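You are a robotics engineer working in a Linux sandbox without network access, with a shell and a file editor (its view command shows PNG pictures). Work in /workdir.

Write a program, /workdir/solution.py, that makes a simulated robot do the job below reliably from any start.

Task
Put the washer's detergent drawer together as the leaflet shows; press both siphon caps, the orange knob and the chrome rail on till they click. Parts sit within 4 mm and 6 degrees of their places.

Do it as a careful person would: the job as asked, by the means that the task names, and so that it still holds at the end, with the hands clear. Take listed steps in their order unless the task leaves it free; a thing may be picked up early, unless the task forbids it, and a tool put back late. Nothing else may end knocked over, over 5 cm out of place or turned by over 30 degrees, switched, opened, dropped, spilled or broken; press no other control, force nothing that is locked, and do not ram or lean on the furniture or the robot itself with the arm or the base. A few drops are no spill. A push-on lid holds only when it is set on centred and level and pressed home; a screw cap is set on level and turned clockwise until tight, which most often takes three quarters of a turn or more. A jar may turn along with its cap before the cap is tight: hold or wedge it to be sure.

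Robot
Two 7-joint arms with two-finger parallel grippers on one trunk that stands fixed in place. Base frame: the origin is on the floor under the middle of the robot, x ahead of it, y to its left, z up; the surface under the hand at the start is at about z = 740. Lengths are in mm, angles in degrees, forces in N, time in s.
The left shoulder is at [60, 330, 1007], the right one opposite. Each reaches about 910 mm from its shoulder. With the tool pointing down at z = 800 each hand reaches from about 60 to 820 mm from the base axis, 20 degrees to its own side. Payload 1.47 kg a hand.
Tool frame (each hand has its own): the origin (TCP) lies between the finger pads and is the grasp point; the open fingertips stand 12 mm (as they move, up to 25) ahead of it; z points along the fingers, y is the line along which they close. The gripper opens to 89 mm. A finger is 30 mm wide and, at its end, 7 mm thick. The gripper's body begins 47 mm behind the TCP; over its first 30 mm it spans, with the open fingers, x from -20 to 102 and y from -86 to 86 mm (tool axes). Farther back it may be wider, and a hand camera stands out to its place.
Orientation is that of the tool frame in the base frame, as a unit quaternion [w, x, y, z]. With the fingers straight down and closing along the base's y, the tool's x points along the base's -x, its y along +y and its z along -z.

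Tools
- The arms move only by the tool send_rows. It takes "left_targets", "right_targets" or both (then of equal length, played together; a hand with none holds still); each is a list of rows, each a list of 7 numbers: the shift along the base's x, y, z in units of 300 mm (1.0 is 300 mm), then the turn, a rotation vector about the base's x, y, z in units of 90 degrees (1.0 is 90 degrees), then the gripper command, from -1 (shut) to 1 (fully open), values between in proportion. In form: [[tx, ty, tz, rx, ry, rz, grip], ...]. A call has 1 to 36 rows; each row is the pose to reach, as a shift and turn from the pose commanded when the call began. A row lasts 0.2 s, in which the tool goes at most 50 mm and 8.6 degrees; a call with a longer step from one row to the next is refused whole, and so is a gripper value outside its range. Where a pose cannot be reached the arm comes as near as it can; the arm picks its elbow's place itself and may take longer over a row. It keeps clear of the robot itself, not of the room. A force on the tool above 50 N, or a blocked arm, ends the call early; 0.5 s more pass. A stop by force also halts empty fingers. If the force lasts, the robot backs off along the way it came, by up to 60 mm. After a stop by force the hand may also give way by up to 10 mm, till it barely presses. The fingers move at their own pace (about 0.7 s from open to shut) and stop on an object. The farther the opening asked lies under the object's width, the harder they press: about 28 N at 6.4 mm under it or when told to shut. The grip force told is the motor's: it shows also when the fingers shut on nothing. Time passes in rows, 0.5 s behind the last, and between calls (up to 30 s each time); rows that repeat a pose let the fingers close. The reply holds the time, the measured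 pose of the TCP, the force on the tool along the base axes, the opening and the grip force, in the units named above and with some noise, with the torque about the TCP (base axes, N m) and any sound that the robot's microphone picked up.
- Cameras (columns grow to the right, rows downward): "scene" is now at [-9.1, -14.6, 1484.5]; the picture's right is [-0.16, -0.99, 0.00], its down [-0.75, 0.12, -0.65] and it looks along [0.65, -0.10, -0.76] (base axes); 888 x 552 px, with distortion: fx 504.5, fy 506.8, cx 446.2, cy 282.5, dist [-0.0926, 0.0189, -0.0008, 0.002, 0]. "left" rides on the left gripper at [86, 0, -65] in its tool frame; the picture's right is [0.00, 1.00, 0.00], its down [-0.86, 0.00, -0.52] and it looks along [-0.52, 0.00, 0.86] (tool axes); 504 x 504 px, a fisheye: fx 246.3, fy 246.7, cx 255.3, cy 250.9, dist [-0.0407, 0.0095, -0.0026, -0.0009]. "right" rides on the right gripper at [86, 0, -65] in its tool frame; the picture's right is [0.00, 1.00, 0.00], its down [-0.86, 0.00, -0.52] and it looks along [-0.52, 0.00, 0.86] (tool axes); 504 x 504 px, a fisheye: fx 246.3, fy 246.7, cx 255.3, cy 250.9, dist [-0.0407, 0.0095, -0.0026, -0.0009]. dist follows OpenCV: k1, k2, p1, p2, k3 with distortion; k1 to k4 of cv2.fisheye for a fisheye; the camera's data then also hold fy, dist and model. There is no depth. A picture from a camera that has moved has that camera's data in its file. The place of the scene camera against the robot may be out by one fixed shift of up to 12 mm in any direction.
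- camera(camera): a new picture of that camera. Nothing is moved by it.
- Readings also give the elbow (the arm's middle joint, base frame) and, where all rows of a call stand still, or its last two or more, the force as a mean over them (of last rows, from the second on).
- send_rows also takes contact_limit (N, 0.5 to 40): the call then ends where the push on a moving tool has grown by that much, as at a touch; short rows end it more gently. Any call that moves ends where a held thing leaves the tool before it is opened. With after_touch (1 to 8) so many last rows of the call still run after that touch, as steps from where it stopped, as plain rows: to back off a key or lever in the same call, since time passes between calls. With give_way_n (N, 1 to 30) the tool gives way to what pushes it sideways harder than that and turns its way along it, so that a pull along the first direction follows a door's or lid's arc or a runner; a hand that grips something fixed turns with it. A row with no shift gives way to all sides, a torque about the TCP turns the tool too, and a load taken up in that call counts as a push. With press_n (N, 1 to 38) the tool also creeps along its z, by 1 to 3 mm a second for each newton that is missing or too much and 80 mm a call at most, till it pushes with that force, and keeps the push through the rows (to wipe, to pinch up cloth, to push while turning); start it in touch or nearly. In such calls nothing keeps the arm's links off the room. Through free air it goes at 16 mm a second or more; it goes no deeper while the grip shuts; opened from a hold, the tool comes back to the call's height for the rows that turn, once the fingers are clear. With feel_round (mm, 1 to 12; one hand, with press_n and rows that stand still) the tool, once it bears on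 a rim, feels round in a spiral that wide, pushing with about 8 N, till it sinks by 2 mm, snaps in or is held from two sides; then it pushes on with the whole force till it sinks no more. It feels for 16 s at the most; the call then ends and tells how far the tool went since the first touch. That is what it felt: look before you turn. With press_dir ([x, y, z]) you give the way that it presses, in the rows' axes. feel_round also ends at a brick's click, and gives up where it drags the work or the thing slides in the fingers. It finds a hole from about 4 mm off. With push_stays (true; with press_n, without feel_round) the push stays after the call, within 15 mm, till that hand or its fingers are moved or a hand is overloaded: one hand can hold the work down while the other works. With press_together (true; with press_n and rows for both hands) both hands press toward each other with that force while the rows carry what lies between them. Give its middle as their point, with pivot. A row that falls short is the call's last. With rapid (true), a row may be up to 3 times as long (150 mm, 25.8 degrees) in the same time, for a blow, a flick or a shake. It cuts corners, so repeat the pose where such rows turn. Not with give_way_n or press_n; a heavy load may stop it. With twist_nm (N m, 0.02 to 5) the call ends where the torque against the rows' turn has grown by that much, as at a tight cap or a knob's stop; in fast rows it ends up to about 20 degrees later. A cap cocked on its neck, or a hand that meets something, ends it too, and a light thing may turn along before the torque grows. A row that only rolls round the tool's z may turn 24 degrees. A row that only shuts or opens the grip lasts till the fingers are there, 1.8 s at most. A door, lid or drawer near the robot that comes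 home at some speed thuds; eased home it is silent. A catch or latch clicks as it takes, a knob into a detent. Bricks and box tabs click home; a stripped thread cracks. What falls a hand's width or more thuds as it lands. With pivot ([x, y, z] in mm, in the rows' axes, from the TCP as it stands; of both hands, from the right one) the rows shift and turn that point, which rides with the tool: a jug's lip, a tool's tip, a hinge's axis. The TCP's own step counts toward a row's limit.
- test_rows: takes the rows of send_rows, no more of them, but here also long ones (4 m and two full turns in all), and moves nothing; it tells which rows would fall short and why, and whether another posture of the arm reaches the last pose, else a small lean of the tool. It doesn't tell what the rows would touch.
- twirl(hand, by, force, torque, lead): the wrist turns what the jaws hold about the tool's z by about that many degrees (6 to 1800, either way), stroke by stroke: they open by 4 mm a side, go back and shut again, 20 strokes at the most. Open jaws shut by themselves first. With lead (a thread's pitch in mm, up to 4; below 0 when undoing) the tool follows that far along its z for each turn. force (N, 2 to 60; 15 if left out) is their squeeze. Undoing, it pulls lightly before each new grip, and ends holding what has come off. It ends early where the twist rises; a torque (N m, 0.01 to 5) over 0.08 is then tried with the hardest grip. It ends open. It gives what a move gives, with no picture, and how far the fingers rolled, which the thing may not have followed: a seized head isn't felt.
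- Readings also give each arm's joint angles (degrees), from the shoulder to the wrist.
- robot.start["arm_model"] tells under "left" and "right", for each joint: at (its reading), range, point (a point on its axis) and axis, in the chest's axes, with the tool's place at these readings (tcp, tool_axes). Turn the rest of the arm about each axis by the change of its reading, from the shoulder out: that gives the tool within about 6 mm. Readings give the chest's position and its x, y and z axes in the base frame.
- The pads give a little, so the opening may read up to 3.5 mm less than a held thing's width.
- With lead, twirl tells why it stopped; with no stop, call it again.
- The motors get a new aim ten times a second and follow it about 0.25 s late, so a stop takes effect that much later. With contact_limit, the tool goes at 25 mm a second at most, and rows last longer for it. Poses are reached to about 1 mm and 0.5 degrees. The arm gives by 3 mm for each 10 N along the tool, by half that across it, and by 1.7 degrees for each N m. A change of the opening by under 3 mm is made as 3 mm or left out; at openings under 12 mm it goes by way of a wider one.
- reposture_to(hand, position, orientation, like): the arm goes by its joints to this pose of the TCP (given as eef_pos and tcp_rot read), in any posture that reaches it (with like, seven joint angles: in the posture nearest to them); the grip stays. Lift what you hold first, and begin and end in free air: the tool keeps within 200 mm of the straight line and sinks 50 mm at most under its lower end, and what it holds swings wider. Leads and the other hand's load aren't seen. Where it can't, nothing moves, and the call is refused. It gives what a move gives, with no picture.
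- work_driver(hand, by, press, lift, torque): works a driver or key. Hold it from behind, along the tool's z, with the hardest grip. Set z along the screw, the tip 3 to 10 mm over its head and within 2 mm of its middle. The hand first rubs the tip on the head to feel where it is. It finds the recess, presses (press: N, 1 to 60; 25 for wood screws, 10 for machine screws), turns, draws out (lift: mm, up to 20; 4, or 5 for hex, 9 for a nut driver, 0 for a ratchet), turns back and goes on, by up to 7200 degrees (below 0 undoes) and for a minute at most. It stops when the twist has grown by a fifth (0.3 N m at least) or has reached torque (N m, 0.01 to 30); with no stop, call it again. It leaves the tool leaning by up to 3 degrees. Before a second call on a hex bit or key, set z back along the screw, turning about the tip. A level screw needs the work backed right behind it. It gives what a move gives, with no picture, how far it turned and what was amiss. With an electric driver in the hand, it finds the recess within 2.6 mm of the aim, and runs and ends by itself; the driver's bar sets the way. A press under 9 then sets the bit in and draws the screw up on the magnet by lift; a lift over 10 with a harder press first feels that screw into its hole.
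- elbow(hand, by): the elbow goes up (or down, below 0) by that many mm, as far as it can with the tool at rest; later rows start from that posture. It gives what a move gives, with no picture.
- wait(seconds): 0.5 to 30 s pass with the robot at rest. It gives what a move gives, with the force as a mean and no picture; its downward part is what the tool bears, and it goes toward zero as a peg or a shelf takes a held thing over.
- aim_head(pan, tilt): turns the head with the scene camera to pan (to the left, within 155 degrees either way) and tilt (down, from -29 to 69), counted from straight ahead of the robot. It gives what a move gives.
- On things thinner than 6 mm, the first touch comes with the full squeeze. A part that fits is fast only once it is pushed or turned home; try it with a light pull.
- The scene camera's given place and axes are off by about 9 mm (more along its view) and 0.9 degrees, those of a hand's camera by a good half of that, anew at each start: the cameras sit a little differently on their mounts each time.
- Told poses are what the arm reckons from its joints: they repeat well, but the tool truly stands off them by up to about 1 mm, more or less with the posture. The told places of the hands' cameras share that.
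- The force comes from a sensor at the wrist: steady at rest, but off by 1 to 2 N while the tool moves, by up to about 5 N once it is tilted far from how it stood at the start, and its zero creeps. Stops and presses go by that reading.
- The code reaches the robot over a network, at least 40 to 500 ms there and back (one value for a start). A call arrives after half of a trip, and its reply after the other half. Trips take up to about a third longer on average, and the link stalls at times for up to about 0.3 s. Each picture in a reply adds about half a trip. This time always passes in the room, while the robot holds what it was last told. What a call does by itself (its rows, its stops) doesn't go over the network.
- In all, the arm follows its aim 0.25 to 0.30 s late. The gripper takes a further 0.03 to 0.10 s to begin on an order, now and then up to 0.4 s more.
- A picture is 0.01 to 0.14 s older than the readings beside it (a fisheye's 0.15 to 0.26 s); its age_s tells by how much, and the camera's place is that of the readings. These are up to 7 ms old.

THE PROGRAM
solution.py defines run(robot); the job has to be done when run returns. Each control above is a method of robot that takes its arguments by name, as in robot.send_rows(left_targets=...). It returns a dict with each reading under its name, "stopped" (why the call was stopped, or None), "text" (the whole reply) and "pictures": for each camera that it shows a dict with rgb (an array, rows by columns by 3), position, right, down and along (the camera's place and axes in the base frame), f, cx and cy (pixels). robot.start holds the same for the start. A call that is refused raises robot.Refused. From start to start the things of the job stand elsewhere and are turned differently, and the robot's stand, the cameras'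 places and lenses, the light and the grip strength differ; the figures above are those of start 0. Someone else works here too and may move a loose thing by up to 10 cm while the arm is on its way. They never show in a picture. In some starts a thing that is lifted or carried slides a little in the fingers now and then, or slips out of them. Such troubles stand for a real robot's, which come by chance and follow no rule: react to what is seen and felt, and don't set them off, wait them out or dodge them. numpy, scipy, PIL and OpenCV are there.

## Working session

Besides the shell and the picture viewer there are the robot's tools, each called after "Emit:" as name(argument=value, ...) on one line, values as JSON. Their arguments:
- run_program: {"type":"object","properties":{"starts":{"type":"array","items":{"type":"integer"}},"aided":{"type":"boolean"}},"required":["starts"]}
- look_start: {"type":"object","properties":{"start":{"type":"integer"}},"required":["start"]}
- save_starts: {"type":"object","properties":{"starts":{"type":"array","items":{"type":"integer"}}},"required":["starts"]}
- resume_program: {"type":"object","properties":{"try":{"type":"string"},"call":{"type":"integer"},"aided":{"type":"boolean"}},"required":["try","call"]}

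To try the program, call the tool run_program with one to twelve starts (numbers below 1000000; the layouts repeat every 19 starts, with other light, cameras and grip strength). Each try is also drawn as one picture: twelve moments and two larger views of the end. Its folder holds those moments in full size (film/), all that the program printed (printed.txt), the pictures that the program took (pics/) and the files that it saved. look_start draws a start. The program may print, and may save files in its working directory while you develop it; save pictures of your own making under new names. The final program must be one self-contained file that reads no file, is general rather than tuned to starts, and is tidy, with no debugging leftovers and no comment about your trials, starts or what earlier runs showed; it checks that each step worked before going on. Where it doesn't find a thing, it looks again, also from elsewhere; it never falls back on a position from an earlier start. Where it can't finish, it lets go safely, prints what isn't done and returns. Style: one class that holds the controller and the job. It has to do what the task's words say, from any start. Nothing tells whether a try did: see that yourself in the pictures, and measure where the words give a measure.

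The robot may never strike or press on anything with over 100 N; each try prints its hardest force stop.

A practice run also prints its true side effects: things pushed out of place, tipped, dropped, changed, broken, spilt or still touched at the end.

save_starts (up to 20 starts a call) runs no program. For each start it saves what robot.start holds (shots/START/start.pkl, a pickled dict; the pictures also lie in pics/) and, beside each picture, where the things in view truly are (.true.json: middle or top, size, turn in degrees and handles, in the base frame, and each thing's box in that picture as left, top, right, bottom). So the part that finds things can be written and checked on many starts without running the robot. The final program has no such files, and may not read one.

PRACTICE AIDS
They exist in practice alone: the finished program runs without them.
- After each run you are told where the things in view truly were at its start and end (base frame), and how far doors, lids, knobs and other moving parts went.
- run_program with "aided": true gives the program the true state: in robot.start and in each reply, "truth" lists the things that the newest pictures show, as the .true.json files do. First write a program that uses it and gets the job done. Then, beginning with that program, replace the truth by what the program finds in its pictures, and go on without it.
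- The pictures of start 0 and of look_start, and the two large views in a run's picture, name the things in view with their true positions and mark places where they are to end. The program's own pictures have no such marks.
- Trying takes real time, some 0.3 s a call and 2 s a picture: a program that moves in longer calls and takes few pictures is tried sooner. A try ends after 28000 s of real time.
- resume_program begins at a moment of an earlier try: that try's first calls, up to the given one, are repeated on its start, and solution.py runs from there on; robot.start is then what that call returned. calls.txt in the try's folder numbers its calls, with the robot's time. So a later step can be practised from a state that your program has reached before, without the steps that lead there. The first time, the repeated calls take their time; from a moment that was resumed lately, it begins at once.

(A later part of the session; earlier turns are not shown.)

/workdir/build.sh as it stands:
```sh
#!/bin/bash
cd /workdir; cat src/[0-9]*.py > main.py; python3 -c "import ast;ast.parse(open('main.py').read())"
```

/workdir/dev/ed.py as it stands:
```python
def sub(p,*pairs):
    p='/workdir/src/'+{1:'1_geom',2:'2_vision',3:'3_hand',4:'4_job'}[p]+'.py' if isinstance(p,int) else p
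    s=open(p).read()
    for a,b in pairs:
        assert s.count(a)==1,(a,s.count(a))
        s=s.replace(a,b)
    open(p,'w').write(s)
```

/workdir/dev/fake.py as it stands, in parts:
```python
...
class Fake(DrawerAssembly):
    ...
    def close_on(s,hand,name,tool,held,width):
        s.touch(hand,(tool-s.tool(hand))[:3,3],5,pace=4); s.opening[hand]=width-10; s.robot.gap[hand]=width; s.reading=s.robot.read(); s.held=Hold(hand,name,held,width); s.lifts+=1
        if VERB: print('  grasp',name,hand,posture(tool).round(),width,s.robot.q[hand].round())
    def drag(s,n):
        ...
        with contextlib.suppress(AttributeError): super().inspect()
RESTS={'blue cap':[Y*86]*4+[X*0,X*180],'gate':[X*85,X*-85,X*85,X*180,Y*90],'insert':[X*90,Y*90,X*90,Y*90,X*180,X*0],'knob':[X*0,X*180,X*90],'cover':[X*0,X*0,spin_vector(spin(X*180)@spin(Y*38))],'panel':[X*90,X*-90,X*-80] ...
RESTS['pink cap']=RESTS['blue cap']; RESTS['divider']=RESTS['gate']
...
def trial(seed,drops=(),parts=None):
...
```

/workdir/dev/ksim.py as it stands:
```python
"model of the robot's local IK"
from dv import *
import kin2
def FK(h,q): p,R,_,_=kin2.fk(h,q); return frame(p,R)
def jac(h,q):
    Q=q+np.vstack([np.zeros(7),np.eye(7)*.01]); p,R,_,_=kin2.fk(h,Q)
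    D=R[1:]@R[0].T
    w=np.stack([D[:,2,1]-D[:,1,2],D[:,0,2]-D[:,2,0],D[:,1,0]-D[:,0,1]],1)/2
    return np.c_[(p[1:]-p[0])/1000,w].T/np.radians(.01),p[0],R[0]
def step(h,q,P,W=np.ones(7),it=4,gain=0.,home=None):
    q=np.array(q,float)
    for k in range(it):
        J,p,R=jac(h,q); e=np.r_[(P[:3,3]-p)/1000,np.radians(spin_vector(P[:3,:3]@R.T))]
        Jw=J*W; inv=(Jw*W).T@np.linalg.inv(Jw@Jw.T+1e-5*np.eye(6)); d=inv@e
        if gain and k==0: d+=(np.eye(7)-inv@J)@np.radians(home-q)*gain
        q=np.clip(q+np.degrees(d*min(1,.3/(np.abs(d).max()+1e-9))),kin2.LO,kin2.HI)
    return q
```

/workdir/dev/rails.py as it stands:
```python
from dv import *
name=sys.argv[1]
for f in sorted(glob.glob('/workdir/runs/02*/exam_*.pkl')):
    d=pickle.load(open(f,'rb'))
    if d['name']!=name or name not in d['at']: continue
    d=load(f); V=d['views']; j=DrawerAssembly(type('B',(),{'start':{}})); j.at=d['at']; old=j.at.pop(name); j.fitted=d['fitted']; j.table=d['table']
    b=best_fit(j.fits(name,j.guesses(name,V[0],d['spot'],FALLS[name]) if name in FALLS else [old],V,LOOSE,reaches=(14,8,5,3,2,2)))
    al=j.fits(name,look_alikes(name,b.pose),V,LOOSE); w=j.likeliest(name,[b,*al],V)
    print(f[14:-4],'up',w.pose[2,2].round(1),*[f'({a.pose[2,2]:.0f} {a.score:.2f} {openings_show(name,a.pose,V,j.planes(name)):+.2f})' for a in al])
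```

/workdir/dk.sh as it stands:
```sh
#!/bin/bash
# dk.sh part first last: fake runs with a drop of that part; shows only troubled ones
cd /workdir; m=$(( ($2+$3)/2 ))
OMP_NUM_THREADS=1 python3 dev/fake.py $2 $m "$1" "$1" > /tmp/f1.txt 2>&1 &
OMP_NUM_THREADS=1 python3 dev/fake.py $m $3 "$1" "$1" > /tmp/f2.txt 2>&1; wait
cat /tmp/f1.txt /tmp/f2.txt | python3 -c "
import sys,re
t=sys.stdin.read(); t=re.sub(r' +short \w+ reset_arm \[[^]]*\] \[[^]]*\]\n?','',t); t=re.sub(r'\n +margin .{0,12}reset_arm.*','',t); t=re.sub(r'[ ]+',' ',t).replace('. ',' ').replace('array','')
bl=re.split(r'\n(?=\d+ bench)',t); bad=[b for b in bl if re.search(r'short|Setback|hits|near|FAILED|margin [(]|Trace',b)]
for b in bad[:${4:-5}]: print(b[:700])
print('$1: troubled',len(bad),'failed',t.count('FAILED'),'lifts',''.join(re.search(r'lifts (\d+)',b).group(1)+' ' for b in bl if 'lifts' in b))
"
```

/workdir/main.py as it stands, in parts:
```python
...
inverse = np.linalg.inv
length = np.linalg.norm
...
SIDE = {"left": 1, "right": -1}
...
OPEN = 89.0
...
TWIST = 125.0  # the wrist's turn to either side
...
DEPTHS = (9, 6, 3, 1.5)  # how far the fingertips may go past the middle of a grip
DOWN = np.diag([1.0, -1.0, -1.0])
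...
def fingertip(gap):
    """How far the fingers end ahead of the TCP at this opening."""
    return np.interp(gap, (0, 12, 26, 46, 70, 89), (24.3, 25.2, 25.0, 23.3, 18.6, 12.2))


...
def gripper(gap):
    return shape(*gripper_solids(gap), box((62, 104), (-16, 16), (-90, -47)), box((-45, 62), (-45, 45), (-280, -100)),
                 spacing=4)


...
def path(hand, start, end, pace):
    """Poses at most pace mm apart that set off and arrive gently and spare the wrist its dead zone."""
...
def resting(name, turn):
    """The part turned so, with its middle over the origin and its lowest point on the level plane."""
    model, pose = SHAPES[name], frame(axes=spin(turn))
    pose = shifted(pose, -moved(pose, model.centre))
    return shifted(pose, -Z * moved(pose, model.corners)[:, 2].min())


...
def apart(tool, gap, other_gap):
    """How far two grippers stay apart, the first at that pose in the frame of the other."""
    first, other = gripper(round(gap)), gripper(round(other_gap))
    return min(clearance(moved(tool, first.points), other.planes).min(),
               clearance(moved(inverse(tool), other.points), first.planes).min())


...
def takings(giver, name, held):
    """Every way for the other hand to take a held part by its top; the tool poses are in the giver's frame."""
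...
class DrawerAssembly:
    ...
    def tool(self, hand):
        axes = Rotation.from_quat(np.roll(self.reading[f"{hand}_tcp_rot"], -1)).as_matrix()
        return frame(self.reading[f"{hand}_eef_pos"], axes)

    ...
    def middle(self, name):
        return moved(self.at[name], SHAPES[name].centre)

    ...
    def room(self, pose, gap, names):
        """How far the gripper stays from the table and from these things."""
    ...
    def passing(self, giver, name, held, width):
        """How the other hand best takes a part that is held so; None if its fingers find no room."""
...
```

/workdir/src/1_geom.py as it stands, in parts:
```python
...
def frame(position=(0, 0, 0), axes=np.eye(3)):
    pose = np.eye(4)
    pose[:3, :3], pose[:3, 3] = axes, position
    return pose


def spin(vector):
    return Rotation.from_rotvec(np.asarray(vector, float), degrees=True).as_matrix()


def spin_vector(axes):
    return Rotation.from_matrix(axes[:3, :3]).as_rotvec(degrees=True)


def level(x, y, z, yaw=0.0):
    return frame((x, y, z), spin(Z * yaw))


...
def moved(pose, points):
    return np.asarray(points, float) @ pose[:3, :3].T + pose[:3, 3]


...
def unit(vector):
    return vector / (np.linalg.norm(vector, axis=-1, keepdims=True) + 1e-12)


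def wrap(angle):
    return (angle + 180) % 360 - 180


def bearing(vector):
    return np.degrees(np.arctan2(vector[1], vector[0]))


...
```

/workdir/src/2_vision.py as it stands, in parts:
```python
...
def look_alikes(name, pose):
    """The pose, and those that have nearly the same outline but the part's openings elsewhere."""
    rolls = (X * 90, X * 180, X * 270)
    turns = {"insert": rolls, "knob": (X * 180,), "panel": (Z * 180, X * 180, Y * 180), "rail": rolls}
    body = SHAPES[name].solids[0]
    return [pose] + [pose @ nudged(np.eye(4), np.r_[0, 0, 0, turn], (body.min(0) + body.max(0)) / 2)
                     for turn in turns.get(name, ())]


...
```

```bash
cd /workdir && python3 - <<'EOF'
import sys; sys.path.insert(0,'dev')
from ed import sub
sub(2,("""    rolls = (X * 90, X * 180, X * 270)
    turns = {"insert": rolls, "knob": (X * 180,), "panel": (Z * 180, X * 180, Y * 180), "rail": rolls}
""","""    turns = {"insert": (X * 90, X * 180, X * 270), "knob": (X * 180,), "panel": (Z * 180, X * 180, Y * 180),
             "rail": (X * 180,)}
"""))
sub('/workdir/dev/fake.py',("'rail':[X*0]}","'rail':[X*0,X*180,X*90]}"))
EOF
./build.sh; python3 dev/rails.py rail | cut -c1-32 | awk '{printf "%s ", $3}'; echo; for p in rail knob; do timeout 250 ./dk.sh $p 40 64 3 | cut -c1-170; done
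```

```text
1.0 1.0 1.0 1.0 1.0 1.0 1.0 -1.0 -1.0 -1.0 1.0 1.0 1.0 
41 bench 308 t=114 lifts 2 minJ6 9 margin 21 cpu 1
 dropped rail [0 0 0.] [ 437 -205 747.] 59 0
 hands near travel<take<fetch 10 left [ 437 -205 861 -121 -0 0.] [ 420 -380 1000 0 -0 -0.]
 hands near take<fetch 10 left [ 437 -205 818 -121 -0 -0.] [ 420 -380 1000 0 -0 -0.]
 hands near rise<travel<put_in 10 left [ 437 -205 796 -121 -0 -0.] [ 420 -380 1000 0 -0 -0.]
 hands near travel<put_in 13 left [ 434 -203 863 -118 -0 -0.] [ 420 -380 1000 0 -0 -0.]
54 bench 342 t=113 lifts 2 minJ6 9 margin 23 cpu 1
 dropped rail [0 0 0.] [ 457 -172 747.] -121 0
 hands near travel<take<fetch 7 left [ 448 -172 867 -118 10 -6.] [ 420 -380 1000 0 -0 -0.]
 hands near take<fetch -5 left [ 450 -184 820 -121 10 -6.] [ 420 -380 1000 0 -0 -0.]
 hands near rise<travel<put_in -5 left [ 455 -175 799 -121 10 -6.] [ 420 -380 1000 0 -0 -0.]
 hands near travel<put_in 8 left [ 453 -174 866 -118 10 -6.] [ 420 -380 1000 0 -0 -0.]
rail: troubled 2 failed 0 lifts 3 2 3 3 3 3 3 2 3 2 2 3 3 3 2 3 4 3 3 3 3 3 3 2 
```

```bash
cd /workdir && pkill -f fake.py; cat /tmp/f1.txt /tmp/f2.txt | grep bench | awk '{print $1, $NF}' | head; cat > /tmp/t.py <<'EOF'
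import sys; sys.path.insert(0,'/workdir/dev')
from dv import *
import time
held=inverse(frame((0,0,0),DOWN))@frame((0,0,0),spin(X*180))
for depth in DEPTHS:
    pose=resting('knob',X*180); tool=frame(moved(pose,(0,0,3.5))+Z*(fingertip(24)-depth),DOWN); held=inverse(tool)@pose@level(0,0,0,45)
    T=takings('left','knob',held); t=time.time(); a=[apart(g.tool,24,24) for g in T]; print(depth,len(T),round(max(a),1),round(time.time()-t,2))
print(len(gripper(24).points))
EOF
python3 /tmp/t.py
```

```text
40 -73
41 0
9 160 -0.5 0.19
6 160 -1.0 0.17
3 160 2.0 0.17
1.5 160 3.5 0.17
1016
```

```bash
cd /workdir && python3 - <<'EOF'
import sys; sys.path.insert(0,'dev')
from ed import sub
sub(4,("""        for grasp in sorted(options, key=lambda grasp: grasp.cost):
            if any(length((grasp.tool - missed)[:3, 3]) < 5 and length(spin_vector(grasp.tool @ inverse(missed))) < 10
                   for missed in self.missed) or self.room(grasp.tool, grasp.width, around) < 1.2:
                continue
            opening = next((gap for gap in (min(grasp.width + 18, OPEN), grasp.width + 10) if all(
                self.room(grasp.tool @ frame(Z * -back), gap, self.at) > 1.2 for back in (0, 12, 30, 60))), None)
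            if opening and follows[grasp.then](grasp.hand, name, grasp.held, grasp.width):
                return grasp._replace(opening=opening)
""","""        dead_ends = set()
        for grasp in sorted(options, key=lambda grasp: grasp.cost):
            kind = (grasp.then, grasp.hand, *(grasp.held * [10, 10, 10, 1]).round().ravel())
            if kind in dead_ends or self.was_missed(grasp.tool) or self.room(grasp.tool, grasp.width, around) < 1.2:
                continue
            opening = next((gap for gap in (min(grasp.width + 18, OPEN), grasp.width + 10) if all(
                self.room(grasp.tool @ frame(Z * -back), gap, self.at) > 1.2 for back in (0, 12, 30, 60))), None)
            if opening:
                if follows[grasp.then](grasp.hand, name, grasp.held, grasp.width):
                    return grasp._replace(opening=opening)
                dead_ends.add(kind)
"""),
("""    def choose_grasp(self, name, hands):
""","""    def was_missed(self, tool):
        return any(length((tool - missed)[:3, 3]) < 5 and length(spin_vector(tool @ inverse(missed))) < 10
                   for missed in self.missed)

    def choose_grasp(self, name, hands):
"""))
sub(3,("        if abs(slant) > 35 or turn > TWIST:","        if abs(slant) > 35 or turn > TWIST or SIDE[hand] * middle[1] < -140:"))
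EOF
./build.sh; for p in knob rail; do timeout 280 ./dk.sh $p 40 64 3 | cut -c1-170; cat /tmp/f1.txt /tmp/f2.txt | grep -o 'cpu [0-9]*' | cut -c4- | tr -d '\n'; echo; done
```

```text
 7 1
rail: troubled 0 failed 0 lifts 3 2 4 3 3 3 3 2 3 2 2 3 4 3 2 3 4 3 3 3 3 3 3 2 
 2 1 3 1 1 1 3 1 1 1 1 1 3 1 1 1 3 1 2 1 1 1 1 1
```

```bash
cd /workdir && pkill -f fake.py; timeout -s INT 40 python3 dev/fake.py 42 43 knob knob -v 2>&1 | tail -12 | cut -c1-170; timeout -s INT 30 python3 dev/fake.py 41 42 knob knob -v 2>&1 | tail -8 | cut -c1-170;  timeout -s INT 30 python3 dev/fake.py 52 53 knob knob -v 2>&1 | tail -8 | cut -c1-170
```

```text
  File "/workdir/main.py", line 1264, in passing
    if (apart(grasp.tool, grasp.width, width) > 2.5
        ~~~~~^^^^^^^^^^^^^^^^^^^^^^^^^^^^^^^^
  File "/workdir/main.py", line 726, in apart
    return min(clearance(moved(tool, first.points), other.planes).min(),
               ~~~~~~~~~^^^^^^^^^^^^^^^^^^^^^^^^^^^^^^^^^^^^^^^^^
  File "/workdir/main.py", line 115, in clearance
    return np.min([(points @ faces[:, :3].T + faces[:, 3]).max(1) for faces in planes], axis=0)
                   ~~~~~~~~~~~~~~~~~~~~~~~~~~~~~~~~~~~~~~~~~~~^^^
    return umr_maximum(a, axis, None, out, keepdims, initial, where)
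KeyboardInterrupt
41 bench 308 t=105 lifts 2 minJ6 11 margin 21 cpu 2
   grasp knob left [550. 294. 773.  -1.   0.   0.] 24 [ -5.  22.   9. 124.  -6.  34.   7.]
   dropped knob [0. 0. 0.] [369. 245. 748.] 155 0
   grasp knob left [369. 245. 769. -80.   0.   0.] 24 [ 20.  -2.  -4. 160.  -0.  23. -65.]
   J6 ('left', 'travel<look_down<find_resting<search<fetch', array([565., 227., 910.,   0.,   0., -31.]))
   margin ('right', 'travel<watch<put_in', array([  9., -49.,  29., 160.,  55.,  60.,  94.]), array([259., -69., 949., -90.,  29.,   0.]))
    return min(clearance(moved(tool, first.points), other.planes).min(),
               ~~~~~~~~~^^^^^^^^^^^^^^^^^^^^^^^^^^^^^^^^^^^^^^^^^
  File "/workdir/main.py", line 115, in clearance
    return np.min([(points @ faces[:, :3].T + faces[:, 3]).max(1) for faces in planes], axis=0)
                   ~~~~~~~~~~~~~~~~~~~~~~~~~~~~~~~~~~~~~~~~~~~^^^
    return umr_maximum(a, axis, None, out, keepdims, initial, where)
KeyboardInterrupt
```

```bash
cd /workdir && pkill -f fake.py; cat > /tmp/t.py <<'EOF'
import sys; sys.path.insert(0,'/workdir/dev')
import fake; from fake import *
import time
N=[0]; T=time.time()
def ps(s,giver,name,held,width):
    t=time.time(); r=DrawerAssembly.passing(s,giver,name,held,width); N[0]+=1
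    if N[0]<14 or r: print(N[0],giver,held[:3,3].round(1),held[2,:3].round(2),bool(r),round(time.time()-t,2),file=sys.stderr)
    if time.time()-T>40: print(N,file=sys.stderr); raise SystemExit
    return r
Fake.passing=ps
trial(42,['knob'],['knob'])
EOF
timeout 100 python3 /tmp/t.py 2>&1 | tail -20 | cut -c1-150
```

```text
1 left [ 8.5 -0.  16. ] [-0.71 -0.71 -0.  ] False 0.2
2 left [ 8.5 -0.  16. ] [ 0.71  0.71 -0.  ] False 0.19
3 left [-8.5  0.  16. ] [-0.71 -0.71 -0.  ] False 0.19
4 left [-8.5  0.  16. ] [ 0.71  0.71 -0.  ] False 0.2
5 left [ 8.5 -0.  19. ] [-0.71 -0.71 -0.  ] False 0.2
6 left [ 8.5 -0.  19. ] [ 0.71  0.71 -0.  ] False 0.2
7 left [ 8.5  0.  16. ] [-0.71 -0.71 -0.  ] False 0.2
8 left [ 6.8 -0.  20.8] [-0.69 -0.69  0.21] False 0.2
9 left [ 6.8 -0.  20.8] [0.69 0.69 0.21] False 0.2
10 left [-8.5  0.  19. ] [-0.71 -0.71 -0.  ] False 0.2
11 left [-8.5  0.  19. ] [ 0.71  0.71 -0.  ] False 0.2
12 left [ 8.5 -0.  22. ] [-0.71 -0.71 -0.  ] False 0.2
13 left [ 8.5 -0.  22. ] [ 0.71  0.71 -0.  ] False 0.2
[189]
```

```bash
cd /workdir && python3 - <<'EOF'
import sys; sys.path.insert(0,'dev')
from ed import sub
sub(3,("[(0, (0, 0, -8.5), unit(Y - X), 24)]","[(0, (0, 0, -10), unit(Y - X), 24)]"))
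EOF
./build.sh; for p in knob; do timeout 500 ./dk.sh $p 40 64 3 | cut -c1-170; cat /tmp/f1.txt /tmp/f2.txt | grep -o 'cpu [0-9]*' | cut -c4- | tr -d '\n'; echo; done
```

```text
53 bench 408 t=188 lifts 3 minJ6 16 margin 23 cpu 68
 dropped knob [180 0 0.] [460 112 748.] -40 -130
 drag [ 0 45 0.]
 Setback: there was no room to take the knob.
knob: troubled 1 failed 0 lifts 3 2 3 3 3 3 3 2 3 2 2 3 3 3 2 3 3 3 3 3 3 3 3 2 
 8 2 2 9 9 3 8 2 2 2 2 8 2 68 2 8 1 1 6 7 8 2 7 2
```

```bash
cd /workdir && for p in "pink cap" divider cover panel; do timeout 140 ./dk.sh "$p" 64 88 2 | cut -c1-150; done
```

```text
pink cap: troubled 0 failed 0 lifts 4 3 4 4 4 4 4 4 4 4 4 3 4 3 4 4 4 4 4 4 4 4 3 3 
divider: troubled 0 failed 0 lifts 3 3 3 4 3 3 3 3 3 3 3 3 3 3 3 3 3 3 3 3 3 3 3 3 
65 bench 353 t=186 lifts 1 minJ6 9 margin 24 cpu 3
 dropped cover [170.19 0 58.6 ] [ 561 -284 758.] 131 131
 drag [ 39 -22 0.]
 Setback: there was no room to take the cover.
 drag [-22 39 0.]
 drag [ 22 -39 0.]
 FAILED
66 bench 369 t=186 lifts 1 minJ6 10 margin 10 cpu 3
 dropped cover [170.19 0 58.6 ] [ 400 -215 754.] -88 -88
 drag [-22 -39 0.]
 Setback: there was no room to take the cover.
 drag [-39 -22 0.]
 FAILED
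 margin ('right', 'drag<take<fetch', ([ 4., -23., -1., 171., -1., 31., -3.]), ([ 316., -316., 799., 7., -0., 0.]))
cover: troubled 9 failed 9 lifts 2 1 1 2 2 2 2 2 2 2 2 1 1 1 2 2 2 2 2 1 1 2 1 1 
64 bench 302 t=875 lifts 19 minJ6 8 margin 14 cpu 14
 dropped panel [-90 -0 -0.] [ 506 -213 754.] 175 -95
 Setback: the panel cannot be taken the right way up.
 FAILED
 margin ('right', 'travel<examine<search<fetch', ([ 20., -45., -0., 167., -0., 59., -101.]), ([ 282., -249., 891., 121., -0., -0.]))
65 bench 353 t=872 lifts 19 minJ6 9 margin 22 cpu 14
 dropped panel [-80 -0 -0.] [ 622 -249 761.] 179 -91
 Setback: the panel cannot be taken the right way up.
 FAILED
panel: troubled 4 failed 4 lifts 19 19 3 3 3 19 4 3 5 4 3 3 3 3 3 3 3 3 3 19 3 3 3 3 
```

```bash
cd /workdir && python3 - <<'EOF'
import sys; sys.path.insert(0,'dev')
from ed import sub
sub('/workdir/dev/fake.py',("'cover':[X*0,X*0,spin_vector(spin(X*180)@spin(Y*38))]","'cover':[X*0,X*0,X*180]"),
("        if VERB: print('  grasp',name,hand,","        if VERB: print('  grasp',name,hand,'x',round(bearing((tool@held)[:3,0])),'up',(tool@held)[2,2].round(1),"))
EOF
python3 dev/fake.py 64 65 panel panel -v | head -9 | cut -c1-110; python3 dev/fake.py 70 71 panel panel -v | head -7 | cut -c1-110
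```

```text
64 bench 302 t=875 lifts 19 minJ6 8 margin 14 cpu 14
   grasp panel right x -100 up 1.0 [ 682. -297.  823. -100.    0.    0.] 13.5 [  7.  38.  -5.  87.   3.  55. 1
   dropped panel [-90.  -0.  -0.] [ 506. -213.  754.] 175 -95
   grasp panel right x 175 up 0.0 [ 574. -216.  768.   -5.   -0.    0.] 69 [ 13.  28.  -1. 115.   0.  37.  18.
   grasp panel right x 180 up 0.0 [ 370. -278.  764.   -0.   -0.    0.] 69 [  9.  -2.   1. 161.   0.  21.   9.
   grasp panel right x 180 up -0.0 [ 370. -278.  764.   -0.    0.   -0.] 69 [  5.  -2.   4. 161.   0.  21.   9
   grasp panel right x -180 up -0.0 [ 370. -278.  764.   -0.    0.   -0.] 69 [  2.  -2.   8. 161.   1.  21.   
   grasp panel right x -180 up -0.0 [ 370. -278.  764.    0.    0.    0.] 69 [ -2.  -2.  11. 161.   1.  21.   
   grasp panel right x -180 up -0.0 [ 370. -278.  764.    0.    0.    0.] 69 [ -5.  -2.  15. 161.   2.  21.   
70 bench 392 t=183 lifts 4 minJ6 16 margin 15 cpu 1
    short right reset_arm [  22.  -24.  -26.  133.  -11.   70. -175.] [ 420. -380. 1000.  180.   -0.    0.]
   grasp panel right x -84 up 1.0 [ 741. -177.  823.  -84.    0.    0.] 13.5 [13. 57. -0. 54.  0. 69. 96.]
   dropped panel [90.  0.  0.] [ 610. -175.  754.] 93 3
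   grasp panel right x 93 up 0.0 [ 610. -244.  766.  -87.    0.   -0.] 69 [ 14.  33.  -5. 108.   4.  40.  93.]
   grasp panel left x 180 up 0.7 [562.  98. 897.  -0. -45.   0.] 13.5 [ 12.  17.  -1. 115.  58.  55. -28.]
   grasp panel left x 41 up 1.0 [395. 244. 819.  41.  -0.  -0.] 13.5 [-25. -10.  41. 153.  12.  35.  47.]
```

```bash
cd /workdir && python3 - <<'EOF'
import sys; sys.path.insert(0,'dev')
from ed import sub
sub(4,('''        """The tool pose that has the held part level just over the spot, facing as in the shell if the wrist allows."""
''','''        """The tool pose that has the held part level just over the spot.

        As far as the wrist allows, a standing part faces as in the shell, and a lying one points at the other hand.
        """
'''),
("""        heading = ahead + np.clip(wrap(-bearing(axes[:, 0]) - ahead), -TWIST, TWIST) if axes[2, 2] > 0.7 else 0
""","""        turn = -bearing(axes[:, 0]) if abs(axes[2, 2]) > 0.7 else -90 * SIDE[hand] - bearing(axes[:, 2])
        heading = ahead + np.clip(wrap(turn - ahead), -TWIST, TWIST)
"""))
EOF
./build.sh; timeout 200 ./dk.sh panel 64 112 3 | cut -c1-170; timeout 200 ./dk.sh cover 64 88 2 | cut -c1-170
```

```text
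64 bench 302 t=185 lifts 4 minJ6 8 margin 0 cpu 2
 dropped panel [-90 -0 -0.] [ 506 -213 754.] 175 -95
 margin ('right', 'touch<put_down<fetch', ([ 29., -23., -4., 181., -4., 23., -108.]), ([ 251., -237., 764., 136., 0., -0.]))
65 bench 353 t=184 lifts 4 minJ6 9 margin 10 cpu 1
 dropped panel [-80 -0 -0.] [ 622 -249 761.] 179 -91
 margin ('right', 'touch<put_down<fetch', ([ 17., -12., 6., 171., 3., 21., -115.]), ([ 303., -235., 764., 134., 0., -0.]))
93 bench 366 t=299 lifts 4 minJ6 16 margin 23 cpu 5
 dropped panel [90 0 0.] [ 489 -142 750.] -86 -176
 drag [ 0 -45 0.]
 Setback: there was no room to take the panel.
 drag [-22 -39 0.]
panel: troubled 4 failed 0 lifts 4 4 3 3 3 4 4 3 4 4 3 3 3 3 3 3 3 3 3 4 3 3 3 3 4 3 3 4 3 4 3 4 3 4 3 3 3 4 3 3 4 3 4 3 4 4 3 4 
66 bench 369 t=188 lifts 3 minJ6 10 margin 14 cpu 4
 dropped cover [180 0 0.] [ 449 -142 753.] -97 173
 drag [ 0 -45 0.]
 Setback: there was no room to take the cover.
cover: troubled 1 failed 0 lifts 2 3 3 2 2 2 2 2 2 2 2 3 3 3 2 2 2 2 2 3 3 2 3 3 
```

```bash
cd /workdir && ls && wc -l src/*.py main.py && cat solution.py
```

```text
__pycache__
build.sh
dev
dk.sh
fk.sh
main.py
pics
pr.sh
runs
shots
sm.sh
solution.py
src
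start0
   177 src/1_geom.py
   356 src/2_vision.py
   221 src/3_hand.py
   848 src/4_job.py
  1602 main.py
  3204 total
import sys; sys.path.insert(0,'/workdir/dev')
from hook import *
Dev.drop_rows=(2,22); Dev.drags=list(PARTS)
def run(robot): go(robot,parts=list(PARTS),drops=list(PARTS))
```

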